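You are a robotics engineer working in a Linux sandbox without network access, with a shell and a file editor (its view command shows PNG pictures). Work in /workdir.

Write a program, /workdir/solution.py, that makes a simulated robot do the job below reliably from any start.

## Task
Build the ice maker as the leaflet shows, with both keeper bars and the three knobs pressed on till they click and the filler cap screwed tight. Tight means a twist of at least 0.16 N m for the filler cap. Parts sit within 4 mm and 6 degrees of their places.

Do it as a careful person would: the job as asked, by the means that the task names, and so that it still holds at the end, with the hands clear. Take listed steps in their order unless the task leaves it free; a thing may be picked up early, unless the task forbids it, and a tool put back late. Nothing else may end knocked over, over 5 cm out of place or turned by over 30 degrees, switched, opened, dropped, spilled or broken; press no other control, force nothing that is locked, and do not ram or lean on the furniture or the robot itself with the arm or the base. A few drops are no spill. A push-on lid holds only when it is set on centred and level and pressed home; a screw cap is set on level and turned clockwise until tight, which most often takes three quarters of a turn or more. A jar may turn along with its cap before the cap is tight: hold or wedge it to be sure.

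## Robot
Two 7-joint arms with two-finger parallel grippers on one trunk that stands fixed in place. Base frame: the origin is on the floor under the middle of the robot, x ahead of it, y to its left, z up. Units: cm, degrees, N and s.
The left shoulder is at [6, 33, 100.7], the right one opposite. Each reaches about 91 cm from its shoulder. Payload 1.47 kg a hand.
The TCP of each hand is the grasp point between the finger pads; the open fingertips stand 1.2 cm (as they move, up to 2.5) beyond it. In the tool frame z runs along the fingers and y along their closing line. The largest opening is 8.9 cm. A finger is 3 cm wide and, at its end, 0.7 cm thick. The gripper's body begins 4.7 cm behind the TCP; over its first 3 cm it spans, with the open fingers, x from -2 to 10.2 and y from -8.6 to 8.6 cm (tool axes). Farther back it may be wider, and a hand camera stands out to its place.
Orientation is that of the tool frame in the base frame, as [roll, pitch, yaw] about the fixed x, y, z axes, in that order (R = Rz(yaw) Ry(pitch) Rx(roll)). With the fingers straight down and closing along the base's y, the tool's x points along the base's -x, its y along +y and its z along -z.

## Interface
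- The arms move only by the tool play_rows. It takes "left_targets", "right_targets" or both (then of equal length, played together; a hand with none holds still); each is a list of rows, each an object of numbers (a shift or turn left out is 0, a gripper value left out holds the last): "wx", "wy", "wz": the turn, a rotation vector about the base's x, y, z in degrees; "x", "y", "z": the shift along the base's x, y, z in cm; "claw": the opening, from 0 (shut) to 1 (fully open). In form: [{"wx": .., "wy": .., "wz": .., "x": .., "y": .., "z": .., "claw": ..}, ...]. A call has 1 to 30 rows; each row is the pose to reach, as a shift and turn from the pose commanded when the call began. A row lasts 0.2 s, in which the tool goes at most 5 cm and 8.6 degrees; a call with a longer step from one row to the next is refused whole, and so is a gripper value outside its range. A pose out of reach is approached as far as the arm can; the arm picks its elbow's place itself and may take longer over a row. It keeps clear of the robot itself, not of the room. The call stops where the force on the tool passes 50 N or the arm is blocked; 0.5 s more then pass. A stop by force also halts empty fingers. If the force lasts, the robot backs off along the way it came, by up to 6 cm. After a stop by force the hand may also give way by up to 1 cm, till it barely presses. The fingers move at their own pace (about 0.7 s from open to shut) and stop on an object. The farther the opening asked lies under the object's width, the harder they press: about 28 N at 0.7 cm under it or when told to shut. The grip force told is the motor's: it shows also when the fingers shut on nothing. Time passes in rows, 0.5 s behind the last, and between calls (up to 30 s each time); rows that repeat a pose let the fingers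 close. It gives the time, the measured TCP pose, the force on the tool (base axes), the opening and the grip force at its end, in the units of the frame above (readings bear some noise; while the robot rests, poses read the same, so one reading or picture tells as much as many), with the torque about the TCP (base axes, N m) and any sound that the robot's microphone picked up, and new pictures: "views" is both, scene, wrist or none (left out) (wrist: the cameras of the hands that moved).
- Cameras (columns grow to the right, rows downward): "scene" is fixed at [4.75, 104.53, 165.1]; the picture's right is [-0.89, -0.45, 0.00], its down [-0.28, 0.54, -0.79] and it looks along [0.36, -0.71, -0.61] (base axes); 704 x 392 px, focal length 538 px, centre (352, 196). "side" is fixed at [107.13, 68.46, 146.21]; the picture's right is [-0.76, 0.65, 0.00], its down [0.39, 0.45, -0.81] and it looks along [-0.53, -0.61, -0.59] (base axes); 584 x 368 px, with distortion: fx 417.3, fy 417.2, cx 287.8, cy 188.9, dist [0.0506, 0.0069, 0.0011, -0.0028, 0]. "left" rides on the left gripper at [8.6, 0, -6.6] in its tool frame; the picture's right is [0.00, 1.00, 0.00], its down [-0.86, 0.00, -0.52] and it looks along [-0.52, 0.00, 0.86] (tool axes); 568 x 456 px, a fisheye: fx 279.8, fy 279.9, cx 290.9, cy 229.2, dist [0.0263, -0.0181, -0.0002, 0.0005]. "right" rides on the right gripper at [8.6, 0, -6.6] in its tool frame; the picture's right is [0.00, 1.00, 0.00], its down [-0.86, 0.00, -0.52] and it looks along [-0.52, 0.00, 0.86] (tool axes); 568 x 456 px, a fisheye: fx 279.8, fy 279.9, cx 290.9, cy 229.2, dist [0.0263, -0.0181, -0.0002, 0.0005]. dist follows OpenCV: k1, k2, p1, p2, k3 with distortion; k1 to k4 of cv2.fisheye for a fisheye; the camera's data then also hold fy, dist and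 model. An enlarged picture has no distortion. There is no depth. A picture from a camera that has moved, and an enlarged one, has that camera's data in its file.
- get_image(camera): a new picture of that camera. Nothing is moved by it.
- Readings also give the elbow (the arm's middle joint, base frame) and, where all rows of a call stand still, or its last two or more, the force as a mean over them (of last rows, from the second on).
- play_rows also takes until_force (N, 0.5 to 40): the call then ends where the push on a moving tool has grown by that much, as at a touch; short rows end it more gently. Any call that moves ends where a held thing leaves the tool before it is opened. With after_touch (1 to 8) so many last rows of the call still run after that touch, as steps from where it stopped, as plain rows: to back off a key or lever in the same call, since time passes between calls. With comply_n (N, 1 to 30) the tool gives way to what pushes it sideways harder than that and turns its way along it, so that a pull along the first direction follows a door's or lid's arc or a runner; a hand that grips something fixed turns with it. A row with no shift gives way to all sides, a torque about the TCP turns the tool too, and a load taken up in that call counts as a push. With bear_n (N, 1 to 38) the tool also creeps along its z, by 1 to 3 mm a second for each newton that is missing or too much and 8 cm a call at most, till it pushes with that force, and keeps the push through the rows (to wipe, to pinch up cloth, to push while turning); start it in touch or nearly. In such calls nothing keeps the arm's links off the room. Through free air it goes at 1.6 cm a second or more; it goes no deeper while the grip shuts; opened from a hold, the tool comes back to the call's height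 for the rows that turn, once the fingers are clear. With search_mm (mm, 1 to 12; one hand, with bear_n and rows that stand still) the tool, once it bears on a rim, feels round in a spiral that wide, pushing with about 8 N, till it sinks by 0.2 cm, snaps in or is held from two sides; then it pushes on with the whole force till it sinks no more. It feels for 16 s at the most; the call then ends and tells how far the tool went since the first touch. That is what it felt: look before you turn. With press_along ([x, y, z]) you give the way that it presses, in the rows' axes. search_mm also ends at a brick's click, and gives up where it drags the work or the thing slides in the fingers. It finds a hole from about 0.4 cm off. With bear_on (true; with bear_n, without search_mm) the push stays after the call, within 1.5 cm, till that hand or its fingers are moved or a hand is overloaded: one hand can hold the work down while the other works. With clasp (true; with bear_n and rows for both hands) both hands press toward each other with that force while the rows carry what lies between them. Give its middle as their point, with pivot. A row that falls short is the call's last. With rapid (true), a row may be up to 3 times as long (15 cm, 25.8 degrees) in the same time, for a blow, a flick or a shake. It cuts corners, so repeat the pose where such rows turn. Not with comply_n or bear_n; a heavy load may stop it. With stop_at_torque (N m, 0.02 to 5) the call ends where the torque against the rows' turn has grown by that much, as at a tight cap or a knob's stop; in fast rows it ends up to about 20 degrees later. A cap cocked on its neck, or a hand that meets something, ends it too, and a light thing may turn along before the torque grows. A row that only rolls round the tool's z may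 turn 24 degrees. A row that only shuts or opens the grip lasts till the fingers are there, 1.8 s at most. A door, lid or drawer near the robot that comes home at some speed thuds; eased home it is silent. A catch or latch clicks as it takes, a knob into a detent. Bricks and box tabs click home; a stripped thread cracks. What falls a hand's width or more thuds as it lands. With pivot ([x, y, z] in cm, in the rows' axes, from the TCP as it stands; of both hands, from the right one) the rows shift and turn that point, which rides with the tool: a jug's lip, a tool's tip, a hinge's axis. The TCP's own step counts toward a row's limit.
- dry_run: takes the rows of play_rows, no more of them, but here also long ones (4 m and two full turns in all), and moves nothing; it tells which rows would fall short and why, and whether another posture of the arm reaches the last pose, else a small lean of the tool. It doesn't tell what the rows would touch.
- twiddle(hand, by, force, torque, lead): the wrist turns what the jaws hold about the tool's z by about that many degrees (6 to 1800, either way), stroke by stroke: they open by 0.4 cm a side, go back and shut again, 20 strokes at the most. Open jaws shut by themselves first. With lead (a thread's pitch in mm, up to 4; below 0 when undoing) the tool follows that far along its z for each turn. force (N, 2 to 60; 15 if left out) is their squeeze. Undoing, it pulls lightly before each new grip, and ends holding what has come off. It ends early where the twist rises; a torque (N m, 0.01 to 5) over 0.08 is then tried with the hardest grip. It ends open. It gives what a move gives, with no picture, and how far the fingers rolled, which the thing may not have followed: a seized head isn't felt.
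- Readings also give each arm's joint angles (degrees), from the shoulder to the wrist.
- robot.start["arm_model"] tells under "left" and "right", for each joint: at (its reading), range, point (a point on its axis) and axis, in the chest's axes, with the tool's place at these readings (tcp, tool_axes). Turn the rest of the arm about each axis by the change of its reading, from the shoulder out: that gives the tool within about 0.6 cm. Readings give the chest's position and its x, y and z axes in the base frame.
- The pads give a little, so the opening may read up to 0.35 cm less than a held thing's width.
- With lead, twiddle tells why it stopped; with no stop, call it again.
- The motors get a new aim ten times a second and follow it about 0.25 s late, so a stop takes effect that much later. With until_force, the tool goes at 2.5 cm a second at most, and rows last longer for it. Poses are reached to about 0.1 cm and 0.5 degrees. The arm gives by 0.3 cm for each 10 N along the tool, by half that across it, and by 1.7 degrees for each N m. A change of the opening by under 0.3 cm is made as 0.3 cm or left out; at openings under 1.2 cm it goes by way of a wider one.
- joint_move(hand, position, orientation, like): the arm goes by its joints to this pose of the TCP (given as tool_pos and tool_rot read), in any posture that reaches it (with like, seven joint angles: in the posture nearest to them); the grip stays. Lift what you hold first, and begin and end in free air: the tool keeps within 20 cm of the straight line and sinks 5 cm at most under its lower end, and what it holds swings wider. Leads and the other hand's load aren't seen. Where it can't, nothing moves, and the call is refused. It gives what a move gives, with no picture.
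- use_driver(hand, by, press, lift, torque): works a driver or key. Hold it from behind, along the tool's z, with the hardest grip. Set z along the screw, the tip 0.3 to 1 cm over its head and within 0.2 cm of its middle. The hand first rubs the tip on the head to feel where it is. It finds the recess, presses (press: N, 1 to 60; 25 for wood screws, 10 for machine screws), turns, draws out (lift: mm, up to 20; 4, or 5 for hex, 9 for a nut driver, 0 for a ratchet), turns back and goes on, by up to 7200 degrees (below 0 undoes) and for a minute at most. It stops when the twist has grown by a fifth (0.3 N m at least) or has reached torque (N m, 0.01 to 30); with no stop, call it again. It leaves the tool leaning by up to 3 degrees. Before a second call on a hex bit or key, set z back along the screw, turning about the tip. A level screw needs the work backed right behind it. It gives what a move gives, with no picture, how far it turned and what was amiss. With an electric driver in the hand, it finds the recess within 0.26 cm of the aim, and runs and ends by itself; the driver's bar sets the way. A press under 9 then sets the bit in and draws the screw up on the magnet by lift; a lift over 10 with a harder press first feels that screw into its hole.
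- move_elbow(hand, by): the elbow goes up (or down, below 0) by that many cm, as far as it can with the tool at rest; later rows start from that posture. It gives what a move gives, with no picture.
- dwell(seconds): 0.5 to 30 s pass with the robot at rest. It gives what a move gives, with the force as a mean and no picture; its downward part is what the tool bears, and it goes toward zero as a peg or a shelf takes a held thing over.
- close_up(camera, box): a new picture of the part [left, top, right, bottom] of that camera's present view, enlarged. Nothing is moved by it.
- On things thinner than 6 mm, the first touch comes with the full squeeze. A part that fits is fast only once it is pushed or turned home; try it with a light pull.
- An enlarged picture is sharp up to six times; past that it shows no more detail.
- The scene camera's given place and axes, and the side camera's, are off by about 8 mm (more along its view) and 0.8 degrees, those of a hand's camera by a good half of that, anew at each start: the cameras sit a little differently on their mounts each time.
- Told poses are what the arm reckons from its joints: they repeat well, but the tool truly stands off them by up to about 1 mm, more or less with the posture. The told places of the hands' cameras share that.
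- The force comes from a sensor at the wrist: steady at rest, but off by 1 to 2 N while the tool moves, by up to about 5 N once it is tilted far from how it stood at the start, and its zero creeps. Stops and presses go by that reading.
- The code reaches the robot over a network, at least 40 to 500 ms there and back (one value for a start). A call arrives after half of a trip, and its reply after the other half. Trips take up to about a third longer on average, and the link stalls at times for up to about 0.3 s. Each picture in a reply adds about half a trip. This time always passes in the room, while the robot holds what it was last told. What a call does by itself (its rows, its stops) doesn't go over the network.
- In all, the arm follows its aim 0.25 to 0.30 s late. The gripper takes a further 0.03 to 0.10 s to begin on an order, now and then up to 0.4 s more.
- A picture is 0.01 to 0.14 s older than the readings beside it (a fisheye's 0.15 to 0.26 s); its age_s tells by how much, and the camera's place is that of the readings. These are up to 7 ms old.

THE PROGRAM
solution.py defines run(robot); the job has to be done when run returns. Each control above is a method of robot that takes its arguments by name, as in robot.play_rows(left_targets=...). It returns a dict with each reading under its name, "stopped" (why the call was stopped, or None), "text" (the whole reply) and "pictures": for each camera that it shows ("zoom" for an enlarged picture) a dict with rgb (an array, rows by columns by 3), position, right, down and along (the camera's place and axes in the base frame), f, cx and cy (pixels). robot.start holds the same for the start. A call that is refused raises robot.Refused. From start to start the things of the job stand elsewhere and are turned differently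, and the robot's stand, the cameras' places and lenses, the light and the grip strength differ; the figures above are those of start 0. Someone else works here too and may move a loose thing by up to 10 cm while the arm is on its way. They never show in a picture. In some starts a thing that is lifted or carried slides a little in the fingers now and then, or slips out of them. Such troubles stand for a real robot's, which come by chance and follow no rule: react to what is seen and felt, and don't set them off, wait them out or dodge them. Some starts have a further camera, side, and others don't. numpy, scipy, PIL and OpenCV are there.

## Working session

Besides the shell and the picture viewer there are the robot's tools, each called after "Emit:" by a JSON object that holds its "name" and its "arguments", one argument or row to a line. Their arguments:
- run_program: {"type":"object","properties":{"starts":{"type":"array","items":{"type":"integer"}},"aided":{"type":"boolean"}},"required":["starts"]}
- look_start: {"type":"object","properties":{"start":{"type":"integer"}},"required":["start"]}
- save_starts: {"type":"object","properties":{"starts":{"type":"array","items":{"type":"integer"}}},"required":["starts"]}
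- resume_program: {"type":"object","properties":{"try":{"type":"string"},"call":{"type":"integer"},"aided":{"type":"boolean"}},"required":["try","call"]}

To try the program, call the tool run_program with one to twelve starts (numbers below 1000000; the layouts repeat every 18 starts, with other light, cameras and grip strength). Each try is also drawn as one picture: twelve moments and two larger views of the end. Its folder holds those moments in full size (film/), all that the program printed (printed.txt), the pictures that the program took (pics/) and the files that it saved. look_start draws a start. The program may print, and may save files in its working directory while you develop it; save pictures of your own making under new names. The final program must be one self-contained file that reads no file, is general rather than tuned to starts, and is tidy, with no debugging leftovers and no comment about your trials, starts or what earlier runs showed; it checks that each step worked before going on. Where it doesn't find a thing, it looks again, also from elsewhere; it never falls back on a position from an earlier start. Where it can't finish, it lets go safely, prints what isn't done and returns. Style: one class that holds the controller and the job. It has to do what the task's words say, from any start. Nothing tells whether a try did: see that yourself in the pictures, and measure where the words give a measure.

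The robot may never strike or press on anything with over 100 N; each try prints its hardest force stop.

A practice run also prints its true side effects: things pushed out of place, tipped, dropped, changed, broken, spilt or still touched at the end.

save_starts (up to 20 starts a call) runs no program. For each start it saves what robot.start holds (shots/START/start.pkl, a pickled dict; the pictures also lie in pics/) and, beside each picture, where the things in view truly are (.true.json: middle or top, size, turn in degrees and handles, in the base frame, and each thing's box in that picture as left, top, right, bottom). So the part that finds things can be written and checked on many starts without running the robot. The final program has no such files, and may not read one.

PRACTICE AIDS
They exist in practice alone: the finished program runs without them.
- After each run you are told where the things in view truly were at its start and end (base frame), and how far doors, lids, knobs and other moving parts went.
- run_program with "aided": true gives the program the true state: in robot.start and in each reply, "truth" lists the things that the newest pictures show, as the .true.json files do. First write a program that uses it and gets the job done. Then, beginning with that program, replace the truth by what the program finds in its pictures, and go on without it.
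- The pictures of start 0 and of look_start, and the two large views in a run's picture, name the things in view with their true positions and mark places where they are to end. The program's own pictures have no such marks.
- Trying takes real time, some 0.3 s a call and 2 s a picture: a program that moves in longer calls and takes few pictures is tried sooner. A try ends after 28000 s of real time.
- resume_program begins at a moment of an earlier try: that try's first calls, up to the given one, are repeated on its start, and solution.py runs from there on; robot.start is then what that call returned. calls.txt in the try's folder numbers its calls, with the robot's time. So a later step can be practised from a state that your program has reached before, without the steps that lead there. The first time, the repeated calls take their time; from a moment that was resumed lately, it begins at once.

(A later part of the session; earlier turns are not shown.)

```bash
cd /workdir && sed -n 1,620p p3_job.py
```

```text
# ---------------------------------------------------------------------------- the parts

def grips(place, headings, width, leans=(0, 12, 24)):
    """Tool poses in a part's axes. A lean adds reach and leaves the fingertips where they are."""
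    tip = fingertip(width)
    return [downward(vec(*place) + Z * (1.5 * np.sin(np.radians(lean)) - tip), heading, lean)
            @ pose(-tip * Z) for lean in leans for heading in headings]


def part(name, shape, hand, grips, opening, width, twins=(0,), base=0, aim=(0, 0, 7), back=0):
    """`opening` and `width` are the jaws' before and in the grip, `twins` the yaws at which the
    part is the same, `base` its origin's height over what it lies on. It is aimed from `aim` off
    its seat, and `back` farther from the camera, so that both show."""
    places = shape.edges[:, :3]
    size = np.ptp(places, axis=0)
    is_round, is_long = len(twins) > 2, size.max() > 10
    step = 360 if is_round else 3 if is_long else 15
    return Record(name=name, shape=shape, hand=hand, grips=grips, opening=opening, width=width,
                  twins=twins, base=base, aim=vec(*aim), back=back, is_round=is_round,
                  is_long=is_long, apart=max(2.5, 0.8 * size[:2].min()), widest=width + 0.3,
                  yaws=range(0, 360 // len(twins), step))


def extent(part, m):
    return carried(m, part.shape.edges[:, :3])


def fallen(upright, tilt, middle, width, tipping=80, yaw=0):
    """A part that has come to lie tilted about the x axis, and is righted by `tipping` it back.

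    Its origin is the point `middle` at which it is gripped: a round part across that axis, with a
    hand that leans, and a long part, which is first turned by `yaw`, with a hand that rolls.
    """
    lie = pose(turn=X * tilt) @ pose(turn=Z * yaw) @ pose(-vec(*middle))
    on_end = tilt == 180 or upright is KNOB
    if upright.is_long:
        holds = [pose(turn=X * (tilt - 90)) @ downward((0, 0, 0), heading) for heading in (0, 180)]
    else:
        holds = [downward((0, 0, 0), 90, -25), downward((0, 0, 0), 270, tipping - 25)][:2 - on_end]
    way = part(upright.name, placed(upright.shape, lie), upright.hand,
               [hold @ pose((0.3 - fingertip(width)) * Z) for hold in holds], width + 2, width,
               ANY_YAW if on_end else (0,), base=-extent(upright, lie)[:, 2].min())
    way.tipping = tipping
    return way


def hemmed_in(way):
    """A small part that lies too near the frame for its usual grips. A leaning hand takes it from
    any side, whichever way it lies, to lay it down elsewhere."""
    places = way.shape.edges[:, :3]
    foot = (places.min(0) + places.max(0)) / 2 * (1, 1, 0) - way.base * Z
    holds = [downward(foot + height * Z, heading, lean) @ pose(-2.1 * Z)
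             for lean, height in ((-25, 1.3), (35, 1.5), (55, 1.75)) for heading in range(0, 360, 15)]
    way = part(way.name, way.shape, way.hand, holds, np.ptp(places, axis=0).max() + 2.4, 1.0,
               base=way.base)
    way.tipping, way.widest = 0, way.opening - 0.5
    return way


ANY_YAW = range(0, 360, 30)
FRAME = part("frame", frame_model(), "left",
             grips((0, 6.3, 8.7), (0, 180), 1.4) + grips((0, -6.3, 8.7), (0, 180), 1.4),
             4.5, 1.4)
FRAME_BY_WALL = part(FRAME.name, FRAME.shape, "left",
                     [grip for x in (-10.4, 10.4) for grip in grips((x, 0, 12.6), (90, 270), 0.4, (0,))],
                     2.5, 0.4)
DRAWER = part("drawer", drawer_model(), "left", grips((0, -7.15, 3.6), (0, 180), 1.7, (0, 12)),
              4.0, 1.68, aim=(0, -15.4, 0.9))
TRAY = part("tray", tray_model(), "right", grips((0, 0, 4.8), (270, 90), 0.4),
            2.5, 0.4, aim=(0, 0, 6))
BAR = part("keeper bar", bar_model(), "right", grips((0, 0, 2.75), (180,), 1.4),
           2.8, 1.4, (0, 180), aim=(0, 0, 3.6))
KNOB = part("knob", knob_model(), "right",
            grips((0, -0.4, 1.55), (270,), 2.7, (0, 25)) + grips((0, -0.4, 1.55), (90,), 2.7, (0,)),
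            4.2, 2.68, base=1.39, aim=(0, -3.6, 0))
COVER = part("cover", cover_model(), "left", grips((0, 0, 4.5), (270, 90), 4.2),
             6.5, 4.2, (0, 180), back=6)
STRAINER = part("strainer", strainer_model(), "right", grips((0, 0, 4.3), (215,), 1.0),
                3.0, 1.0, ANY_YAW, back=4)
CAP = part("filler cap", cap_model(), "right", grips((0, 0, 2.9), (215,), 4.9),
           7.5, 4.92, ANY_YAW, back=4)
CAP_ON_NECK = part(CAP.name, CAP.shape, "left", grips((0, 0, 2.9), (205,), 4.9, (0,)), 6.5, 4.92)

UPRIGHT = {p.name: p for p in (FRAME, DRAWER, TRAY, BAR, KNOB, COVER, STRAINER, CAP)}
FALLEN = [fallen(KNOB, 90, (0, 0, 0), 2.7), fallen(KNOB, -90, (0, 0, 0), 2.7),
          fallen(STRAINER, 73, (0, 0, 1.6), 3.85), fallen(STRAINER, 141, (0, 0, 1.6), 3.85),
          fallen(CAP, 90, (0, 0, 1.55), 4.92), fallen(CAP, 180, (0, 0, 1.55), 4.92),
          fallen(TRAY, 81, (1.2, 0, 1.1), 2.15, 35, 90), fallen(TRAY, 81, (-1.2, 0, 1.1), 2.15, 35, -90),
          fallen(BAR, 90, (0, 0, 0.6), 1.15, 52)]

COLUMNS = (6.6, 0, -6.6)
SEATS = {  # in the frame's axes
    DRAWER.name: [pose((0, 0, 0.5))],
    TRAY.name: [pose((x, 0, 6.55)) for x in COLUMNS],
    BAR.name: [pose((0, y, 9.2)) for y in (6.3, -6.3)],
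    KNOB.name: [pose((x, -8.7, 8.33)) for x in COLUMNS],
    COVER.name: [pose((0, 0, 10.2))],
    STRAINER.name: [pose((0, 0, 12.68))],
    CAP.name: [pose((0, 0, 13.75))],  # before it is turned down
}
SHAFT = shaft_model()
HANDLE = placed(DRAWER.shape, SEATS[DRAWER.name][0]).solids
FOOTPRINT = rectangle(-10.6, 10.6, -7, 7)
FRAME_BULK = [box(-10.6, 10.6, -9.8, 7, 0, 12)]
TABLE_HEIGHT = 74.0
BOARD = 0.8  # thickness of the boards that the parts come on
PRESS_FORCE = 37  # at which a press without a click is given up
CAP_TORQUE = 0.25  # N m, with a margin over what counts as tight
POSE_SCATTER = (0.04, 0.1)  # cm and degrees, of the hand's told pose
ON_PARTS, ON_FRAME = 2.8, (6.5, 9, 12.3)  # heights at which a falling part may come to rest
OVER_PARTS = 6  # height at which a carried part clears the others
CELL = 0.5  # of the map of the table
WRIST = 24.7  # behind the TCP
WORK_RANGE = 71  # level distance from a shoulder within which the seats are to lie
EASY_SPAN = 32, 66  # level distances from shoulder to wrist at which the arm works freely

# `swivel` (right and left on the table) keeps the elbow up and off the wall, `posture` starts the
# search for joint angles, and `branch` tells which way the first three joints are to turn.
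ARMS = {
    "left": Record(shoulder=vec(6, 33, 0), swivel=(15, 15), posture=(-50, 15, 50, 110, -10, 70, 0),
                   branch=(0, 0, 0), park=downward((42, 42, 104), 180)),
    "right": Record(shoulder=vec(6, -33, 0), swivel=(62, 38), posture=(-90, -55, 95, 110, 55, 75, 0),
                    branch=(-90, -55, 95), park=downward((42, -30, 104), 180)),
}


def overreach(hand, places):
    """By how much the far seats of a frame that stands at these places are out of a hand's range."""
    return np.maximum(0, norm((places + 6.6 * X - ARMS[hand].shoulder)[..., :2], axis=-1) - WORK_RANGE)


def away_from_camera(tool):
    return -unit(tool[:3, 0] * (1, 1, 0))


def above(grasp):
    """The tool pose from which the camera has a part in sight that is gripped at `grasp`."""
    return shifted(grasp, 7 * Z + 3 * away_from_camera(grasp))


# ---------------------------------------------------------------------------- the job

class IceMakerJob:
    """Drives the two arms through the steps of the leaflet."""

    def __init__(self, robot):
        self.robot = robot
        self.state = robot.start
        self.troubles = RuntimeError, LookupError, robot.Refused
        self.mounts = dict.fromkeys(ARMS, CAMERA_MOUNT)
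        self.table = TABLE_HEIGHT
        self.wood = None  # the blueness below which a pixel shows the table
        self.grid = table_grid((55, 5), 50, self.table, CELL)
        self.seen = self.bare = None  # maps of the table
        self.edge = None  # x of the table's near edge
        self.frame = None
        self.stand = None  # where the frame was set down
        self.built = []  # (part, seat)
        self.loose = []  # records of part, pose and score
        self.held = None  # record of part, pose in the tool, and where it was taken
        self.left_at = None  # where the part in work left the hand
        self.upset = False  # whether parts in work may lie on a wrong side or on other things
        self.missed = []  # poses at which a grip for the part in work has failed
        self.vacant = []  # flat places that parts were taken from
        self.way_out = None  # (hand, tool pose) to go back to after a setback
        self.clicked = False  # whether a click was heard since the part in work was aimed
        self.cap_tight = False

    # ------------------------------------------------------------------------ kinematics

    def tool(self, hand):
        m = pose(self.state[f"{hand}_tool_pos"])
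        m[:3, :3] = Rotation.from_euler("xyz", self.state[f"{hand}_tool_rot"], True).as_matrix()
        return m

    def opening(self, hand):
        return self.state[f"{hand}_gripper_width"]

    def chain(self, hand, angles):
        """The joints' places and axes, and the tool's pose, at these joint angles."""
        arm = self.robot.start["arm_model"][hand]
        m, places, axes = pose(self.state["chest position"]), [], []
        for at, point, axis, angle in zip(arm["at"], arm["point"], arm["axis"], angles):
            places.append(carried(m, point))
            axes.append(m[:3, :3] @ axis)
            m = m @ pose(point, unit(vec(*axis)) * (angle - at)) @ pose(-vec(*point))
        tool = pose(arm["tcp"])
        tool[:3, :3] = np.transpose(arm["tool_axes"])
        return np.array(places), np.array(axes), m @ tool

    def joints_for(self, hand, goal):
        """Joint angles that reach a tool pose with some room to spare, or None."""
        angles = vec(*ARMS[hand].posture)
        swing = np.radians(np.interp(goal[1, 3], (-15, 5), ARMS[hand].swivel))
        for _ in range(60):
            places, axes, tool = self.chain(hand, angles)
            turn = turn_of(goal @ inv(tool))
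            if abs(turn @ axes[6]) > 20:
                angles[6] += turn @ axes[6]
                continue
            miss = np.r_[goal[:3, 3] - tool[:3, 3], 30 * np.radians(turn),
                         10 * (swing - swivel(places))]
            if abs(miss).max() < 0.05:
                return self.best_branch(hand, angles)
            nudged = [places + 1e-4 * np.cross(axis, places - place) * (np.arange(7) > j)[:, None]
                      for j, (place, axis) in enumerate(zip(places, axes))]
            jacobian = np.r_[np.cross(axes, tool[:3, 3] - places).T, 30 * axes.T,
                             [[1e5 * (swivel(p) - swivel(places)) for p in nudged]]]
            step = np.degrees(np.linalg.solve(jacobian.T @ jacobian + 0.5 * np.eye(7),
                                              jacobian.T @ miss))
            angles += step * min(1, 15 / abs(step).max())
        return None

    def best_branch(self, hand, angles):
        """Of the two ways that the shoulder gives one posture, the one that this arm keeps to."""
        low, high = np.transpose(self.robot.start["arm_model"][hand]["range"])
        twin = angles * (1, -1, 1, 1, 1, 1, 1) + (180, 0, 180, 0, 0, 0, 0)
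        angles = min(((a + 180) % 360 - 180 for a in (angles, twin)),
                     key=lambda a: norm(a[:3] - ARMS[hand].branch))
        usable = (angles > low + 6).all() and (angles < high - 6).all() and angles[3] > 22
        return angles if usable else None

    def reaches(self, hand, *goals):
        return all(self.joints_for(hand, goal) is not None for goal in goals)

    def within_reach(self, hand, goal):
        """The pose, drawn toward the shoulder as far as needed, and the joint angles for it."""
        inward = unit((ARMS[hand].shoulder - goal[:3, 3]) * (1, 1, 0))
        for distance in range(0, 20, 2):
            angles = self.joints_for(hand, shifted(goal, inward * distance))
            if angles is not None:
                return shifted(goal, inward * distance), angles
        raise RuntimeError("out of reach")

    def route(self, hand, goal, rider):
        """Tool poses toward a goal, along which a pose that rides in the hand goes straight.

        They turn the way that the wrist allows, and keep the arm from folding or stretching.
        """
        def outward(tool):
            return (carried(tool, -WRIST * Z) - ARMS[hand].shoulder) * (1, 1, 0)

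        start = self.tool(hand)
        end, angles = self.within_reach(hand, goal)
        spin = heading_of(end) - heading_of(start)
        wrist_axis = self.chain(hand, angles)[1][6]
        roll = (angles[6] - self.state[f"{hand}_joint angles"][6]) * np.sign(wrist_axis[2])
        spin += 360 * round((roll - spin) / 360)
        steps = 2 + int(max(abs(spin) / 6.4, norm((end - start)[:2, 3]) / 2.4))
        path = [spun(between(start @ rider, spun(end @ rider, -spin), share), spin * share)
                @ inv(rider) for share in np.linspace(0, 1, steps)]
        for m, even in zip(path, np.linspace(norm(outward(start)), norm(outward(end)), steps)):
            span = norm(outward(m))
            allowed = np.clip(span, min(even, EASY_SPAN[0]), max(even, EASY_SPAN[1]))
            m[:3, 3] += unit(outward(m)) * (allowed - span)
        return path

    # ------------------------------------------------------------------------ motion

    def command(self, control, **arguments):
        """Has the robot act, keeps its readings and listens for a click."""
        self.state = getattr(self.robot, control)(**arguments)
        self.clicked |= any(line.startswith("heard") and ("snap" in line or "click" in line)
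                            for line in self.state["text"].splitlines())

    def move(self, hand, *goals, pace=3.0, spin=6.5, rest=1, opening=None, **options):
        """Goes straight through these tool poses; tells whether something stopped it.

        `pace` and `spin` are the longest shift and turn of a row; `rest` rows stand at the end.
        """
        path, last = [], self.tool(hand)
        for goal in goals:
            distance, angle = gap(last, goal)
            n = int(max(distance / pace, angle / spin)) + 1
            path += [between(last, goal, k / n) for k in range(1, n + 1)]
            last = goal
        path += [last] * rest
        while path:
            start, rows = self.tool(hand), []
            while path and len(rows) < 30 and gap(start, path[0])[1] < 170:
                m = path.pop(0)
                step = np.r_[m[:3, 3] - start[:3, 3], turn_of(m @ inv(start))]
                rows.append(dict(zip(("x", "y", "z", "wx", "wy", "wz"), step.tolist())))
            if opening is not None:
                rows[0]["claw"] = opening / FULL_OPENING
            self.command("play_rows", **{f"{hand}_targets": rows}, **options)
            if self.state["stopped"]:
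                return True
< truncated lines 289-359 >
...ip(0, lens["rgb"].shape[1::-1] * 2)
        reply = self.robot.close_up(camera=hand, box=corners.astype(int).tolist())
        return make_view(reply["pictures"]["zoom"], tool, self.mounts[hand], self.opening(hand))

    def overview(self, hand, x, y, height=44):
        """A wide picture from above a place on the table."""
        self.park("left" if hand == "right" else "right")
        tool = downward((x, y, self.table + height), 180, 20) @ pose(-CAMERA_MOUNT[:3, 3])
        self.fly(hand, self.within_reach(hand, tool)[0], FULL_OPENING)
        return self.look(hand, [(x, y, self.table)], 0.62 * height)

    def hover(self, part, at, grasp):
        """A close picture of a part, from above the pose in which it is gripped."""
        self.approach(part, above(grasp))
        return self.look(part.hand, extent(part, at), 2)

    def view_frame(self, hand, heading, lean):
        """A picture of the whole frame, with the hand at this heading and lean."""
        tool = downward(carried(self.frame, 6 * Z), heading, lean) @ pose(-CAMERA_MOUNT[:3, 3])
        tool = shifted(tool, -26 * (tool @ CAMERA_MOUNT)[:3, 2])
        self.fly(hand, self.within_reach(hand, tool)[0], FULL_OPENING)
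        return self.look(hand, extent(FRAME, self.frame), 1.5)

    def assembly(self, whole=False):
        """A model of what is built. Unless `whole`, parts with play only hide the others."""
        members = [(p is BAR or p is COVER or whole, placed(p.shape, seat))
                   for p, seat in self.built]
        members += [(True, placed(SHAFT, seat)) for p, seat in self.built if p is TRAY]
        return joined([FRAME.shape] + [shape for firm, shape in members if firm],
                      [shape for firm, shape in members if not firm])

    def in_the_way(self):
        return [] if self.frame is None else [(self.assembly(), self.frame)]

    def cleared(self, tool, body, way, margin):
        """The tool pose, shifted along a way until these points of it are clear of the assembly."""
        solids = FRAME_BULK + self.assembly().solids
        while clearance(carried(inv(self.frame) @ tool, body), solids) < margin:
            tool = shifted(tool, way)
        return tool

    def measure(self, view, part, guess):
        """The best fit of a loose part that lies about at the guess, if it is a plausible one.

        It is taken to lie level, on the table or a board, unless another pose fits clearly better.
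        """
        def tilted(m, shift, tilt):
            tilts = tilt * (part is not BAR) + 0.1, tilt * (part is not KNOB) + 0.1
            return fit(view, part.shape, m, (0.5, 0.5, shift, *tilts, turn), others, m)

        others = [] if part is FRAME else self.in_the_way()
        yaws, turn = ((0, 180) if part is TRAY else (0,)), 3
        if not part.is_long and not part.is_round:
            yaws, turn = range(0, 360, 45), 15
        best = level = best_of(fit(view, part.shape, spun(levelled(guess), yaw),
                                   (0.5, 0.5, 0.4, 0.2, 0.2, turn), others) for yaw in yaws)
        if level and part is not FRAME:
            rise = level.pose[2, 3] - part.base - self.table
            height = self.table + part.base + BOARD * (rise > BOARD / 2)
            flat = rise < 2 * BOARD and fit(view, part.shape, levelled(level.pose, height),
                                            (0.3, 0.3, 0.02, 0.1, 0.1, turn / 3), others)
            turned = spun(guess, yaw_of(level.pose) - yaw_of(guess))
            best = favoured(flat, level, tilted(turned, 0.4, 3 if part.is_long else 10))
            if best.agreement < 0.75 and self.upset:
                best = favoured(best, tilted(guess, 0.8, 10), tilted(best.pose, 0.8, 10))
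        if not best or best.agreement < 0.5:
            return None
        is_sharp = best.agreement > 0.85 and best.count > 90  # then glare may wash the colour out
        if best.tint < (0.2 if is_sharp else 0.55) and part is not DRAWER:
            return None
        best.part = part
        return None if others and self.is_illusion(view, best) else best

    def is_over_frame(self, part, m, front=7):
        x, y, _ = extent(part, inv(self.frame) @ m).mean(0)
        return abs(x) < 10.6 and -front < y < 7

    def can_rest(self, found):
        """Whether a find lies on something. The bar's model matches many long edges of the frame,
        so a bar up there must also be grey all along and be borne on both sides of its middle."""
        points = extent(found.part, inv(self.frame) @ found.pose)
        is_bar, along = found.part.name == BAR.name, found.part.shape.edges[:, 0]
        if points[:, 2].min() < 4.5:
            return not (is_bar and self.is_over_frame(found.part, found.pose))
        sides = (points[along < 1], points[along > -1]) if is_bar else (points,)
        return (self.is_over_frame(found.part, found.pose, 9.8) and (not is_bar or found.tint > 0.94)
                and all(clearance(side, self.assembly().solids) < 0.9 for side in sides))

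    def is_illusion(self, view, found):
        """Whether a find is a piece of the assembly, or lies where it cannot be."""
        name, back = found.part.name, inv(self.frame)
        seats = [self.frame @ seat for kind, seat in self.built if kind.name == name]
        marks = carried(back @ found.pose, found.part.shape.marks)
        behind = hidden(marks, carried(back, view.camera[:3, 3]), self.assembly().solids, 0.05)
        return (behind.mean() > 0.6 or any(gap(found.pose, seat)[0] < 2.5 for seat in seats)
                or (name == KNOB.name and clearance(marks, HANDLE) < 0.3)
                or sum(gap(found.pose, m)[0] < 1 for m in self.missed) > 1
                or not self.can_rest(found))

    def spot(self, view, part, regions, count):
        """The likeliest parts of a kind in regions (height, centre, radius) of a picture."""
        ways = [UPRIGHT[part.name]] + [way for way in FALLEN if self.upset and way.name == part.name]
        guesses = [(way, guess) for way in ways for height, *region in regions
                   for guess in scan(view, way.shape, pose(Z * (self.table + way.base + height)),
                                     *region, way.yaws, count + 3)]
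        if part is DRAWER:  # its model also matches the frame's walls
            guesses = [(way, m) for way, m in guesses if norm((m - self.frame)[:2, 3]) > 9]
        return distinct(filter(None, (self.measure(view, *guess) for guess in guesses)),
                        part.apart)[:count]

    def in_view(self, view):
        """The centre and radius of the table's part that a picture shows."""
        height, width = view.image.shape[:2]
        ray = view.camera[:3, :3] @ np.r_[(vec(width, height) / 2 - view.centre) / view.f, 1]
        depth = (self.table - view.camera[2, 3]) / ray[2]
        return view.camera[:3, 3] + ray * depth, min(36, 0.6 * depth * width / view.f)

    def missing(self, part):
        return len(SEATS[part.name]) - sum(p is part for p, _ in self.built)

    def known(self, part):
        return [thing for thing in self.loose if thing.part.name == part.name]

    def take_note(self, view, part):
        """Adds what a picture shows of a kind of part to the list of loose things."""
        regions = [(0.6, *self.in_view(view))]
        if self.upset:
            regions.append((ON_PARTS, *self.in_view(view)))
        if self.upset and part is not KNOB and part is not DRAWER:
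            regions += [(height, self.frame[:2, 3], 13) for height in ON_FRAME]
        count = self.missing(part) + self.upset
        self.loose += self.spot(view, part, regions, count)
        if self.left_at is not None:
            self.loose += filter(None, [self.measure(view, part, self.left_at)])
        self.keep_best(part, count)

    def keep_best(self, part, count):
        best = distinct(self.known(part), part.apart)[:count]
        self.loose = [thing for thing in self.loose if thing.part.name != part.name] + best

    def sweep(self, hand, near):
        """Wide pictures of the whole bench, beginning near a place."""
        yield self.overview(hand, *near[:2], height=32)
        ys = (-28, -12, 4) if hand == "right" else (6, 24, 42)
        places = [vec(self.edge + x, y) for x in (10, 26) for y in ys]
        for place in sorted(places, key=lambda place: norm(place - near[:2])):
            yield self.overview(hand, *place, height=36)

    def fit_frame(self, view, guess, spread, others=()):
        return fit(view, self.assembly(), guess, (spread, spread, 0.04, 0.1, 0.1, 4 * spread), others)

    def track(self, view, others=(), spread=0.5):
        """Updates the frame's pose from a picture; tells whether it showed where expected."""
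        found = self.fit_frame(view, self.frame, spread, others)
        if not found or found.agreement < 0.65 or found.count < 40:
            return False
        self.frame = levelled(found.pose, self.table)
        return True

    def find_frame(self, hand):
        """Looks for the frame, with all that is in it, round its last place."""
        for view in self.sweep(hand, self.frame[:3, 3]):
            guesses = scan(view, self.assembly(whole=True), pose(Z * self.table), self.frame[:2, 3],
                           25, yaw_of(self.frame) + np.arange(-87, 90, 3), 6)
            fits = filter(None, (self.fit_frame(view, m, 0.5) for m in [self.frame, *guesses]))
            found = best_of(found for found in fits if found.count > 180)
            if found and found.agreement > (0.55 if is_near(found.pose, self.frame, 1, 4) else 0.8):
                self.frame = levelled(found.pose, self.table)
                return
        raise RuntimeError("the frame is not to be seen")

    def calibrate(self, hand, angles):
        """Finds how the camera sits on the hand, from views of the frame at these (heading, lean).

        This also gives the frame's pose and the table's height. Returns the views.
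        """
        views = [self.view_frame(hand, heading, lean) for heading, lean in angles]
        mount, frame = self.mounts[hand], self.frame
        table_doubt = 0.15 if self.table == TABLE_HEIGHT else 0.03

        def misses(values, shots):
            error, standing = pose(values[:3], values[3:6]), pose(values[6:9], Z * values[9])
            rows = [values[:6] / 0.5, [(values[8] - self.table) / table_doubt]]
            for view, found in shots:
                m = view.camera @ inv(error) @ inv(view.camera) @ standing
                miss = np.r_[m[:3, 3] - found.pose[:3, 3], turn_of(m @ inv(found.pose))]
                scatter = inv(found.certainty) + np.diag(np.repeat(POSE_SCATTER, 3) ** 2)
                rows.append(np.linalg.solve(np.linalg.cholesky(scatter), miss))
            return np.concatenate(rows)

        for spread in ((0.7, 0.7, 0.6, 1, 1, 2), (0.15, 0.15, 0.15, 0.4, 0.4, 0.4)):
            shots = [(view, fit(view, FRAME.shape, frame, spread)) for view in views]
            shots = [(view, found) for view, found in shots if found and found.agreement > 0.6]
            best = least_squares(misses, np.r_[np.zeros(6), frame[:3, 3], yaw_of(frame)],
                                 args=(shots,))
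            mount, frame = mount @ pose(best.x[:3], best.x[3:6]), pose(best.x[6:9], Z * best.x[9])
            for view in views:
                view.camera = view.tool @ mount
        if len(shots) < 3 or best.cost > 20:
            raise RuntimeError("the views of the frame disagree")
        self.mounts[hand], self.frame, self.table = mount, frame, frame[2, 3]
        return views

    # ------------------------------------------------------------------------ the table

    def shows_table(self, view, points):
        return blueness(sample(view.image, project(view, points)[None])[0]) < self.wood

    def chart(self, view):
        """Enters in the map where a picture shows bare table."""
        points = self.grid.reshape(-1, 3)
        seen = in_sight(view, points, [(FRAME.shape.solids, self.frame, 0.8)])
        bare = blueness(sample(view.image, project(view, self.grid))) < self.wood
        self.seen |= seen.reshape(bare.shape)
        self.bare |= seen.reshape(bare.shape) & bare

    def covered(self, m, hx, hy):
        """The cells of the map under a rectangle of these half sizes."""
        return (abs(carried(inv(m), self.grid)[..., :2]) < (hx, hy)).all(2)

    def room_map(self, bare):
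        """For each cell the distance to the nearest obstacle; below zero within one."""
        free = cv2.medianBlur((bare | (self.grid[..., 0] < self.edge + 1.5)).astype(np.uint8), 3)
        outside, inside = (cv2.distanceTransform(cells, cv2.DIST_L2, 3) for cells in (free, 1 - free))
        return CELL * (outside - inside)

    def room_at(self, room, points):
        cells = np.round((points[..., :2] - self.grid[0, 0, :2]) / CELL).astype(int)
        cells = cells.clip(0, len(room) - 1)
        return room[cells[..., 1], cells[..., 0]].min(-1)

    def free_place(self, yaw, wish, front, hand="left"):
        """A pose for the frame on bare table near a wished place, with room `front` cm ahead of
        it and within reach of the hand that is to work there."""
        drawers = [self.covered(thing.pose, 11, 9) for thing in self.loose if thing.part is DRAWER]
        taken = np.any([np.zeros_like(self.bare), *drawers], axis=0)
        now, later = self.room_map(self.bare & ~taken), self.room_map(self.bare | taken)
        best, places = None, vec(*wish, self.table) + rectangle(-2, 14, -16, 20)
        stretch = overreach(hand, places)
        for turn in (0, -8, 8, -16, 16):
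            spin = pose(turn=Z * (yaw + turn))
            under = self.room_at(now, places[:, None] + carried(spin, FOOTPRINT))
            ahead = self.room_at(later, places[:, None]
                                 + carried(spin, rectangle(-10.2, 10.2, -7 - front, -7)))
            cost = 20 * np.maximum(0, 1.5 - under) + 3 * np.maximum(0, 1.5 - ahead) + 3 * stretch \
                + abs(places[:, :2] - wish) @ (0.5, 0.1) + abs(turn) / 8
            if best is None or cost.min() < best[0]:
                best = cost.min(), under[cost.argmin()], shifted(spin, places[cost.argmin()])
        if best[1] < 0.4:
            raise RuntimeError("no room for the frame")
        return best[2]

    def faces_right(self, views):
        """Whether the drawer opening is on the side it is taken to be: the table shows through."""
        flipped, votes = self.frame @ pose(turn=Z * 180), 0
        for view in views:
            for sign, m, other in ((1, self.frame, flipped), (-1, flipped, self.frame)):
                points = carried(m, rectangle(-8, 8, -11, -8))
                through = in_sight(view, points, [(FRAME.shape.solids, m, 0.4)]) \
                    & hidden(carried(inv(other), points), carried(inv(other), view.camera[:3, 3]),
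                             FRAME.shape.solids[1:2], 0)
                votes += sign * (self.shows_table(view, points) - 0.3)[through].sum()
```

```bash
cd /workdir && sed -n 620,1212p p3_job.py
```

```text
                votes += sign * (self.shows_table(view, points) - 0.3)[through].sum()
        return votes >= 0

    def survey(self):
        """Finds the frame, the free table round it and the loose parts."""
        views = []
        for x, y in ((52, 8), (62, 0), (44, 16), (56, 28), (48, -10)):
            views.append(self.overview("left", x, y))
            frames = self.spot(views[-1], FRAME, [(0, *self.in_view(views[-1]))], 1)
            if frames and frames[0].score > 1:
                break
        else:
            raise RuntimeError("the frame is not to be seen")
        self.frame = levelled(frames[0].pose, self.table)
        self.wood = 0.62 * np.percentile(blueness(views[0].image), 15)
        self.seen, self.bare = np.zeros((2, *self.grid.shape[:2]), bool)
        self.chart(views[0])
        self.edge = self.grid[0, np.argmax(self.bare.sum(0) > 16), 0]
        views.append(self.overview("left", self.edge + 16, self.frame[1, 3] - 14))
        views.append(self.overview("left", self.edge + 22, 34))
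        for view in views:
            self.chart(view)
        self.bare |= ~self.seen & self.covered(self.frame, 18, 14) | self.covered(self.frame, 11.6, 8)
        if not self.faces_right(views):
            self.frame = self.frame @ pose(turn=Z * 180)
        self.loose = []
        for view in views:
            self.take_note(view, DRAWER)
        self.take_note(views[-1], COVER)

    # ------------------------------------------------------------------------ handling

    def elbow_room(self, part, tool, obstacles):
        """How far the open hand and its camera's sight stay from these (model, pose) in a grip."""
        outline = hand_outline(part.opening, part.width)
        sight = np.linspace((above(tool) @ CAMERA_MOUNT)[:3, 3], tool[:3, 3], 20)[:-4]
        swept = np.r_[carried(tool, outline), carried(above(tool), outline), sight]
        return min([clearance(carried(inv(m), swept), shape.solids) for shape, m in obstacles]
                   + [0.8])

    def awkwardness(self, part, tool, *later):
        """The cost of little room round the open hand, and of a twisted wrist there and later."""
        obstacles = [(thing.part.shape, thing.pose) for thing in self.loose]
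        obstacles += [] if part is FRAME else self.in_the_way()
        twist = sum(angle_between(m[:2, 0], (m[:3, 3] - ARMS[part.hand].shoulder)[:2])
                    for m in (tool, *later))
        return twist / 100 - 6 * self.elbow_room(part, tool, obstacles)

    def plan_grip(self, part, lying, goal):
        """The part, its pose (of those that are alike) and a grip that reaches it and the goal."""
        def tools(start, grip):
            return [start @ grip, goal @ grip] if part is UPRIGHT[part.name] else [start @ grip]

        def cost(option):
            lean, hides_bore = angle_between(option[1][:3, 2], -Z), option[1] is KNOB.grips[-1]
            return self.awkwardness(part, *tools(*option)) + lean / 8 + hides_bore

        options = [(lying @ pose(turn=Z * yaw), grip) for yaw in part.twins for grip in part.grips]
        for option in sorted(options, key=cost):
            places = tools(*option)
            if self.reaches(part.hand, places[0], *(shifted(m, Z * 7) for m in places)):
                return part, *option
        return None

    def plan_pick(self, part, lying, goal):
        """A plan for a grip, or else for drawing the part away from the frame first."""
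        def has_room(way, tool):
            return self.elbow_room(way, tool, self.in_the_way()) > 0.2

        plan = self.plan_grip(part, lying, goal)
        if part.is_long or lying[2, 3] > self.table + 4 or plan and has_room(part, plan[1] @ plan[2]):
            return plan
        way, lying = hemmed_in(part), levelled(lying)
        way.grips = [grip for grip in way.grips if has_room(way, lying @ grip)]
        return self.plan_grip(way, lying, goal) or plan

    def recognise(self, part, way, lying, grip):
        """The best fit of a part from above a grip, or else from beside it, where the glare differs."""
        grasp = lying @ grip
        aside = grasp[:3, 1] * np.copysign(6, grasp[:2, 1] @ (ARMS[way.hand].shoulder - grasp[:3, 3])[:2])
        for tool in (grasp, shifted(grasp, aside + 2 * Z)):
            view = self.hover(way, lying, tool)
            fits = [self.measure(view, part, lying)]
            if self.upset and not part.is_long:
                region = lying[2, 3] - part.base - self.table, lying[:2, 3], 6
                fits += self.spot(view, part, [region], 1)
            found = best_of(fits)
            if found and found.score > 0.9 and (found.key is None or found.key > 0.4):
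                return found
        return None

    def examine(self, part, guess, goal):
        """Measures a loose part from close by. Returns the plan for gripping it, or None."""
        plan = self.plan_pick(part, guess, goal)
        for _ in range(3):
            found = plan and self.recognise(part, *plan)
            if not found:
                return None
            part, grasp = found.part, plan[1] @ plan[2]
            plan = self.plan_pick(part, found.pose, goal)
            if plan and is_near(grasp, plan[1] @ plan[2], 2.5, 35):
                break
        return plan

    def locate(self, part, goal):
        """Finds a loose part: where it was noted, or else by looking round.

        One that has left the hand comes first, as it may lie in the way of the others.
        """
        views, near = None, vec(self.edge + 20, -20 if part.hand == "right" else 35)
        first = self.frame
        if self.left_at is not None:
            near, first = self.left_at[:3, 3], self.left_at
            if all(gap(thing.pose, first)[0] > 2 for thing in self.known(part)):
                self.take_note(self.overview(part.hand, *near[:2], height=32), part)
        while True:
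            if self.known(part):
                thing = min(self.known(part),
                            key=lambda t: norm((t.pose - first)[:2, 3]) - 30 * t.score)
                self.loose = [other for other in self.loose if other is not thing]
                plan = self.examine(thing.part, thing.pose, goal)
                if plan:
                    return plan
                near = thing.pose[:3, 3]
                if views is not None:
                    continue
            views = views or self.sweep(part.hand, near)
            view = next(views, None)
            if view is None:
                raise LookupError("it is not to be seen")
            self.take_note(view, part)

    def grasp(self, part, lying, grip):
        hand, goal = part.hand, lying @ grip
        ready = goal @ pose(-5 * Z)
        self.approach(part, ready)
        self.way_out = hand, self.tool(hand)
        self.missed.append(lying)
        if self.move(hand, ready, goal, until_force=5):
            if not is_near(self.tool(hand), goal, 0.5, 3):
                raise RuntimeError("the fingers met something")
            self.move(hand, self.tool(hand) @ pose(-0.15 * Z))
        self.set_opening(hand, 0)
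        if not part.width - 0.3 < self.opening(hand) < part.widest:
            raise RuntimeError("the grip missed")
        self.missed.pop()
        self.held = Record(part=part, pose=inv(self.tool(hand)) @ lying, source=lying, setbacks=0)
        self.way_out = None
        if part.is_long and hand == "right" and lying[2, 3] < self.table + 1.5 * BOARD:
            self.vacant.append(lying[:3, 3])

    def holds(self):
        return self.held and self.opening(self.held.part.hand) > self.held.part.width - 0.3

    def held_pose(self):
        return self.tool(self.held.part.hand) @ self.held.pose

    def move_held(self, goal, **options):
        """Moves the held part straight to a pose; tells whether something stopped it."""
        stopped = self.move(self.held.part.hand, goal @ inv(self.held.pose), **options)
        if not self.holds():
            raise RuntimeError("it slipped out")
        return stopped

    def carry(self, goal, lift=OVER_PARTS):
        """Takes the held part over the goal. It goes low and is turned before it reaches the
        frame, so that it takes little harm if it slips."""
        def at_lift(tool):
            return shifted(tool, Z * (self.table + part.base + lift - (tool @ rider)[2, 3]))

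        def clear(tool, way):
            return tool if part is FRAME else self.cleared(tool, body, way, 1.5)

        part, rider = self.held.part, self.held.pose
        body = np.r_[extent(part, rider), hand_outline(part.width, part.width)]
        end = goal @ inv(rider)
        end = clear(raised_to(end, at_lift(end)[2, 3]), Z)
        side = self.frame[:3, 1]
        side = side * np.copysign(1, side @ (ARMS[part.hand].shoulder - self.frame[:3, 3]))
        is_beside = side @ (self.held_pose() - self.frame)[:3, 3] > 7
        gate = clear(at_lift(end), side) if is_beside else end
        path = [clear(at_lift(m), Z) for m in self.route(part.hand, gate, rider)]
        path = [raised_to(m, max(other[2, 3] for other in path[max(0, k - 1):k + 2]))
                for k, m in enumerate(path)]
        self.go(part.hand, self.within_reach(part.hand, path[0])[0], *path[1:],
                raised_to(path[-1], end[2, 3]), self.within_reach(part.hand, end)[0], pace=2.5)

    def aim(self, seat):
        """Holds the part just off its seat, with both measured in one picture."""
        part = self.held.part
        for _ in range(4):
            if self.move_held(self.aim_pose(seat), until_force=6):
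                raise RuntimeError("something is in the way")
            self.way_out = part.hand, self.tool(part.hand)
            both = np.r_[extent(part, self.held_pose()), extent(part, self.frame @ seat)]
            view = self.look(part.hand, both, 2 if part.is_long else 4.5)
            self.measure_held(view)
            hides_frame = part is DRAWER
            if not hides_frame and not self.track(view, [(part.shape, self.held_pose())]):
                raise RuntimeError("the frame is not where it was")
            if is_near(self.held_pose(), self.aim_pose(seat), 0.7, 3):
                return
        raise RuntimeError("the aim does not settle")

    def aim_pose(self, seat):
        part, m = self.held.part, self.frame @ seat
        shift = part.back * away_from_camera(m @ inv(self.held.pose))
        if part is BAR:
            shift = (self.frame - m)[:3, 3] * (0.4, 0.4, 0)
        return shifted(m @ pose(part.aim), shift)

    def measure_held(self, view):
        """Updates how the held part sits between the pads, along which it can slide and turn."""
        part = self.held.part
        spin = 0.5 if part is COVER else 0.05  # only its round neck can turn about the tool's axis
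        best = favoured(*(fit(view, part.shape, self.held_pose(),
                              (slide, 0.04, slide, 0.5, turn, max(0.4, spin * turn)),
                              axes=view.tool @ pose(2 * Z))
                          for slide, turn in ((0.05, 1), (0.25, 3), (0.7, 10))))
        if best is None or best.agreement < 0.5:
            raise RuntimeError("it does not sit in the fingers as it should")
        self.held.pose = inv(view.tool) @ best.pose

    def lower(self, goal, force=4):
        """Lets the held part down on a pose; returns how far above it the part came to rest."""
        self.settle(self.held.part.hand, shifted(goal, Z * 2.2) @ inv(self.held.pose))
        self.move_held(shifted(goal, -0.4 * Z), pace=0.25, until_force=force)
        return (self.held_pose() - goal)[2, 3]

    def let_go(self, retreat=5 * Z):
        part, self.left_at = self.held.part, self.held_pose()
        self.held = self.way_out = None
        self.set_opening(part.hand, part.opening)
        self.move(part.hand, shifted(self.tool(part.hand), retreat))

    def press_home(self, way, **steps):
        """Presses with the shut right fingers on a part that lies at `way`, harder by these steps
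        of the hands, and eases off again. Tells whether it has clicked."""
        self.way_out = "right", self.tool("right")
        self.set_opening("right", 0)
        if self.opening("right") > 0.5:
            raise RuntimeError("the fingers caught it again")
        unloaded = vec(*self.state["right_contact_force"])
        self.move("right", shifted(self.tool("right"), way), pace=0.25, until_force=6)
        for count in range(1, 13):
            self.nudge(**steps)
            force = norm(unloaded - self.state["right_contact_force"])
            if self.clicked or force > PRESS_FORCE or self.state["stopped"]:
                break
        if not self.state["stopped"]:
            self.nudge(**{hand: -count * step for hand, step in steps.items()})
        self.move(*self.way_out, pace=1)
        self.way_out = None
        return self.clicked

    def put_back(self):
        held = self.held
        self.carry(held.source)
        self.move_held(shifted(held.source, -1.0 * Z), pace=0.5, until_force=4)
        self.let_go()
        self.loose.append(Record(part=held.part, pose=held.source, score=1))

    def tip_over(self):
        """Lays a part that had fallen on a vacant place, and turns it if it lay on a wrong side."""
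        part, grip = self.held.part, inv(self.held.pose)
        self.move_held(shifted(self.held_pose(), -5 * self.tool(part.hand)[:3, 2]), until_force=8)
        goals = [pose(place + 4.5 * Z, Z * yaw) @ pose(turn=X * -part.tipping)
                 for place in self.vacant for yaw in ANY_YAW]
        for goal in sorted(goals, key=lambda m: self.awkwardness(part, shifted(m, -2 * Z) @ grip)):
            if self.reaches(part.hand, goal @ grip, shifted(goal, 6 * Z) @ grip):
                self.carry(goal)
                self.move_held(goal)
                self.move_held(shifted(goal, -4.6 * Z), pace=0.3, until_force=3)
                self.let_go(-6 * self.tool(part.hand)[:3, 2])
                return
        raise RuntimeError("no room to turn it over")

    def make_room(self, part, lying, grip):
        """Drags the frame away from a part that lies too near it for its grip. Tells whether it did."""
        def hand_room(frame):
            return self.elbow_room(part, lying @ grip, [(shape, frame)])

        def is_free(frame):
            return (self.room_at(room, carried(frame, FOOTPRINT)) > 0.4
                    and not self.is_over_frame(part, self.frame @ inv(frame) @ lying, 7.5))

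        shape, room = self.assembly(), self.room_map(self.bare)
        if hand_room(self.frame) > 0 or self.is_over_frame(part, lying) or not self.missing(COVER):
            return False
        goals = [shifted(self.frame, shift) for shift in sorted(rectangle(0, 16, -12, 16), key=norm)]
        goals = (goal for goal in goals if overreach(part.hand, goal[:3, 3]) < 3
                 and all(is_free(between(self.frame, goal, share)) for share in (0.1, 0.5, 1))
                 and hand_room(goal) > 0.6)
        goal, plan = next(goals, None), self.plan_grip(FRAME_BY_WALL, self.frame, None)
        if goal is None or not plan:
            return False
        self.loose.append(Record(part=part, pose=lying, score=2))
        self.park("right")
        try:
            self.grasp(*plan)
            self.move_held(goal, pace=0.5, until_force=15)
            self.frame = levelled(self.held_pose(), self.table)
        finally:
            self.held = self.way_out = None
            self.set_opening("left", FRAME_BY_WALL.opening)
            self.park("left")
        self.find_frame(part.hand)
        return True

    def recover(self, hand):
        """Backs off after a setback. A part still held is put back if it has had one before."""
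        self.upset = True
        if not self.holds():
            if self.held:
                self.left_at, self.held = self.held_pose(), None
            self.set_opening(hand, min(FULL_OPENING, self.opening(hand) + 1.5))
        way_out, self.way_out = self.way_out, None
        if way_out:
            self.move(*way_out, pace=1)
        if self.held:
            self.held.setbacks += 1
            if self.held.setbacks > 1:
                self.put_back()

    def attempts(self, hand, what, step, count=6):
        """Tries a step until it goes through. A search in vain uses up several attempts."""
        failures = 0
        while failures < count:
            try:
                if failures:
                    self.recover(hand)
                if failures and not self.held:
                    self.find_frame(hand)
                return step()
            except self.troubles as trouble:
                print(f"{what}: {trouble}")
                failures += 4 if isinstance(trouble, LookupError) else 1
        self.recover(hand)
        raise RuntimeError(f"{what} has failed too often")

    def check_seat(self, view, part, seat):
        """Judges whether a part that was let go sits in its place; if not, notes it as loose."""
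        self.track(view, [(part.shape, self.frame @ seat)])
        found = favoured(*(fit(view, part.shape, self.frame @ seat, (shift,) * 3 + (turn,) * 3,
                               self.in_the_way()) for shift, turn in ((0.12, 1), (0.5, 4))))
        if found and found.agreement > 0.5:
            if is_near(found.pose, self.frame @ seat, 0.33, 3 if part.is_long else 5):
                return
            self.loose.append(Record(part=part, pose=found.pose, score=2))
        raise RuntimeError("it does not sit in its place")

    def bring(self, part, seat):
        """Fetches a part, unless it is held, and aims it at its seat. Returns the grip."""
        for _ in range(5):
            if not self.held:
                plan = self.locate(part, self.frame @ seat @ pose(part.aim))
                if self.make_room(*plan):
                    continue
                self.grasp(*plan)
            if self.held.part is part:
                break
            self.tip_over()
        else:
            raise RuntimeError("it does not come to lie the right way up")
        if gap(self.held_pose(), self.aim_pose(seat))[0] > 6:
            self.carry(self.aim_pose(seat))
        self.aim(seat)
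        self.clicked = False
        return inv(self.held.pose)

    # ------------------------------------------------------------------------ the steps

    def move_frame(self, yaw, wish, front, hand):
        """Stands the frame on a free place, in two lifts if no one grip reaches both places."""
        goal = self.free_place(yaw, wish, front, hand)
        if not self.plan_grip(FRAME, self.frame, goal):
            halfway = yaw_of(between(self.frame, goal, 0.5))
            self.lift_frame_to(self.free_place(halfway, (self.edge + 14, wish[1]), 0))
        self.lift_frame_to(goal)

    def lift_frame_to(self, goal):
        def step():
            if not self.held:
                plan = self.examine(FRAME, self.frame, goal)
                if not plan:
                    raise RuntimeError("it is not where it was")
                self.frame = plan[1]
                self.grasp(*plan)
            rider = self.held.pose
            swept = np.concatenate([carried(tool @ rider, np.r_[FOOTPRINT, FOOTPRINT - Y])
                                    for tool in self.route("left", goal @ inv(rider), rider)])
            is_free = self.room_at(self.room_map(self.bare), swept) > 0.5
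            self.carry(goal, 1.5 if is_free else OVER_PARTS)
            self.frame = levelled(self.held_pose(), self.table)
            self.lower(goal, 5)
            self.frame = self.stand = goal
            self.let_go()

        self.attempts("left", "moving the frame", step)
        self.left_at, self.upset = None, False

    def stand_frame_for_drawer(self):
        """Turns the frame's opening toward the robot, with room for the drawer in front of it."""
        self.survey()
        for _ in range(3):
            self.move_frame(-90, (max(55, self.edge + 20), 8), 14, "left")
            views = self.attempts("left", "calibrating", lambda: self.calibrate(
                "left", ((180, 31), (270, 5), (90, 45), (20, 0))))
            if self.faces_right(views):
                return
            self.frame = self.frame @ pose(turn=Z * 180)
        raise RuntimeError("the frame's opening is not to be seen")

    def insert_drawer(self, part, seat):
        """Leads the drawer in as far as the hand can follow it, then pushes it home."""
        if not self.held and not is_near(self.frame, self.stand, 3, 12):
            self.stand_frame_for_drawer()
        elif not self.held and self.left_at is not None and self.push_drawer_home("left"):
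            return
        self.bring(part, seat)
        self.settle("left", self.frame @ seat @ pose((0, -14.4, 0.25)) @ inv(self.held.pose))
        self.move_held(self.frame @ seat @ pose((0, -9.5, 0.25)), pace=0.5, until_force=5)
        self.move_held(self.frame @ seat @ pose((0, -9.5, -0.3)), pace=0.2, until_force=3)
        self.let_go()
        if not self.push_drawer_home("left"):
            raise RuntimeError("it is not in the frame")

    def push_drawer_home(self, hand):
        """Pushes with the open fingers beside the handle; tells whether it is seen to be home."""
        def pusher(depth):
            return self.frame @ downward((0, -8.7 - depth, 3.3), 270, 35)

        pushed = False
        for _ in range(5):
            self.fly(hand, shifted(pusher(9), 13 * Z), FULL_OPENING)
            view = self.look(hand, np.r_[extent(FRAME, self.frame),
                                         extent(DRAWER, self.frame @ pose(-10 * Y))], 1)
            if not self.track(view, spread=1.2):
                self.find_frame(hand)
                continue
            guesses = [self.frame @ pose((0, -depth, 0.5 - depth / 30), X * depth / 5)
                       for depth in range(0, 15, 2)]
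            found = best_of(fit(view, DRAWER.shape, m, (0.15, 0.7, 0.1, 1, 0.3, 1.5),
                                [(FRAME.shape, self.frame)], m) for m in guesses)
            if not found or found.agreement < 0.5 or found.tint < 0.5:
                break
            depth = -(inv(self.frame) @ found.pose)[1, 3]
            if depth < (0.6 if pushed else 0.25):
                return True
            if depth > 12.6:
                self.loose.append(Record(part=DRAWER, pose=found.pose, score=2))
                break
            self.go(hand, shifted(pusher(depth + 2), 5 * Z))
            self.way_out = hand, self.tool(hand)
            self.go(hand, pusher(depth + 2), until_force=5)
            self.move(hand, pusher(-0.6), pace=0.4, rest=3, until_force=6)
            self.way_out, pushed = None, True
            self.go(hand, pusher(2.5), shifted(pusher(3), 6 * Z))
        return False

    def stand_frame_for_parts(self):
        """Turns the frame's front to the right, so that one hand can back what the other presses."""
        self.move_frame(0, (self.edge + 13, -4), 5, "right")
        self.park("left")
        self.attempts("right", "calibrating", lambda: self.calibrate(
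            "right", ((180, 31), (90, 5), (270, 45), (270, 0))))
        if not self.attempts("right", DRAWER.name, lambda: self.push_drawer_home("right")):
            print("The drawer is not seen to be home.")
        view = self.overview("right", self.edge + 22, -22)
        for kind in (TRAY, BAR, KNOB, STRAINER, CAP):
            self.take_note(view, kind)

    def insert_resting(self, part, seat):
        """Sets down a part that only lies in its seat, feeling for the seat if it rests high."""
        grip = self.bring(part, seat)
        if self.lower(self.frame @ seat) > 0.3:
            self.move(part.hand, rest=6, bear_n=8, search_mm=3, press_along=[0, 0, -1])
            if (self.held_pose() - self.frame @ seat)[2, 3] > 0.4:
                raise RuntimeError("it rests too high")
        self.let_go()
        self.check_seat(self.hover(part, self.frame @ seat, self.frame @ seat @ grip), part, seat)

    def insert_bar(self, part, seat):
        self.bring(part, seat)
        if self.lower(self.frame @ seat) > 0.45:
            raise RuntimeError("the holes missed the pegs")
        self.let_go(1.8 * Z)
        if not self.press_home(-1.0 * Z, right=-0.35 * Z):
            self.loose.append(Record(part=part, pose=self.frame @ seat, score=2))
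            raise RuntimeError("no click")

    def insert_knob(self, part, seat):
        """Sets a knob on its shaft and presses it home while the left hand backs the frame."""
        def way_left():
            return (self.frame @ seat - self.held_pose())[:3, 3] @ inward

        grip = self.bring(part, seat)
        inward = self.frame[:3, 1]
        brace = self.frame @ downward((0.9 * seat[0, 3], 9.3, 9.2), 270, -20)
        self.fly("left", shifted(brace, 2.5 * inward), 4)
        self.move("left", brace, pace=0.5, until_force=3)
        try:
            self.settle("right", self.frame @ seat @ pose(-2.2 * Y) @ grip)
            self.move_held(self.frame @ seat @ pose(0.5 * Y), pace=0.25, until_force=7)
            if way_left() > 0.3:
                self.move("right", rest=6, bear_n=12, search_mm=3, press_along=inward.tolist())
            if way_left() > 0.45:
                raise RuntimeError("the bore missed the shaft")
            self.let_go((carried(grip, 2.4 * Z)[1] + 4.1) * -inward)
            clicked = self.press_home(2 * inward, right=0.4 * inward, left=-0.45 * inward)
        finally:
            self.move("left", shifted(brace, 4 * inward))
        view = self.view_frame("right", yaw_of(self.frame) + 270, 20)
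        if not self.track(view, spread=1.2):
            self.find_frame("right")
        if not clicked:
            self.check_seat(view, part, seat)

    def screw_cap(self):
        """Turns the cap down in strokes, pressing so that the frame does not turn along."""
        def twist():
            return self.state["left_torque"][2] - unloaded

        self.park("right")
        part, grip = CAP_ON_NECK, CAP_ON_NECK.grips[0]
        at = self.frame @ SEATS[CAP.name][0]
        found = fit(self.hover(part, at, at @ grip), part.shape, at, (0.4, 0.4, 0.3, 2, 2, 0.1))
        if not found or found.agreement < 0.6:
            raise RuntimeError("it is not to be seen on the neck")
        start = levelled(found.pose) @ grip
        self.go("left", shifted(start, 4 * Z))
        self.way_out = "left", self.tool("left")
        self.go("left", start, until_force=5)
        for _ in range(9):
            self.settle("left", start)
            unloaded = self.state["left_torque"][2]
            self.set_opening("left", 0)
            if self.move("left", spun(self.tool("left"), -116), spin=4, rest=0, bear_n=10,
                         stop_at_torque=CAP_TORQUE / 2):
                for _ in range(15):
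                    self.command("play_rows", left_targets=[{"wz": -1.5}] * 3, bear_n=12)
                    if twist() > CAP_TORQUE:
                        self.cap_tight = True
                        break
            start = pose((self.tool("left") - start)[:3, 3]) @ start
            self.set_opening("left", part.opening)
            if self.cap_tight:
                break
            self.go("left", start, spin=20)
        else:
            raise RuntimeError("it does not get tight")
        self.way_out = None
        self.move("left", shifted(self.tool("left"), 6 * Z))

    def install(self, part, insert):
        """Has `insert` put all parts of a kind in their seats."""
        self.park("left" if part.hand == "right" else "right")
        for seat in SEATS[part.name]:
            self.attempts(part.hand, part.name, lambda: insert(part, seat), count=10)
            self.built.append((part, seat))
            self.keep_best(part, self.missing(part))
            self.left_at, self.missed = None, []
        self.upset = False

    def build(self):
        self.stand_frame_for_drawer()
        self.install(DRAWER, self.insert_drawer)
        self.stand_frame_for_parts()
        self.install(TRAY, self.insert_resting)
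        self.install(BAR, self.insert_bar)
        self.install(KNOB, self.insert_knob)
        self.install(COVER, self.insert_resting)
        self.install(STRAINER, self.insert_resting)
        self.install(CAP, self.insert_resting)
        self.attempts("left", "screwing the cap", self.screw_cap, count=3)

    def run(self):
        def lay_down():
            if self.held:
                self.put_back()

        for stage in (self.build, lay_down, lambda: self.park("right"), lambda: self.park("left")):
            try:
                stage()
            except self.troubles as trouble:
                print(f"Stopped: {trouble}")
        undone = [kind.name for kind in (DRAWER, TRAY, BAR, KNOB, COVER, STRAINER, CAP)
                  if self.missing(kind)] + ["screwing the cap tight"] * (not self.cap_tight)
        print("Not done: " + ", ".join(undone) if undone else "The ice maker is built.")


def run(robot):
    IceMakerJob(robot).run()
```

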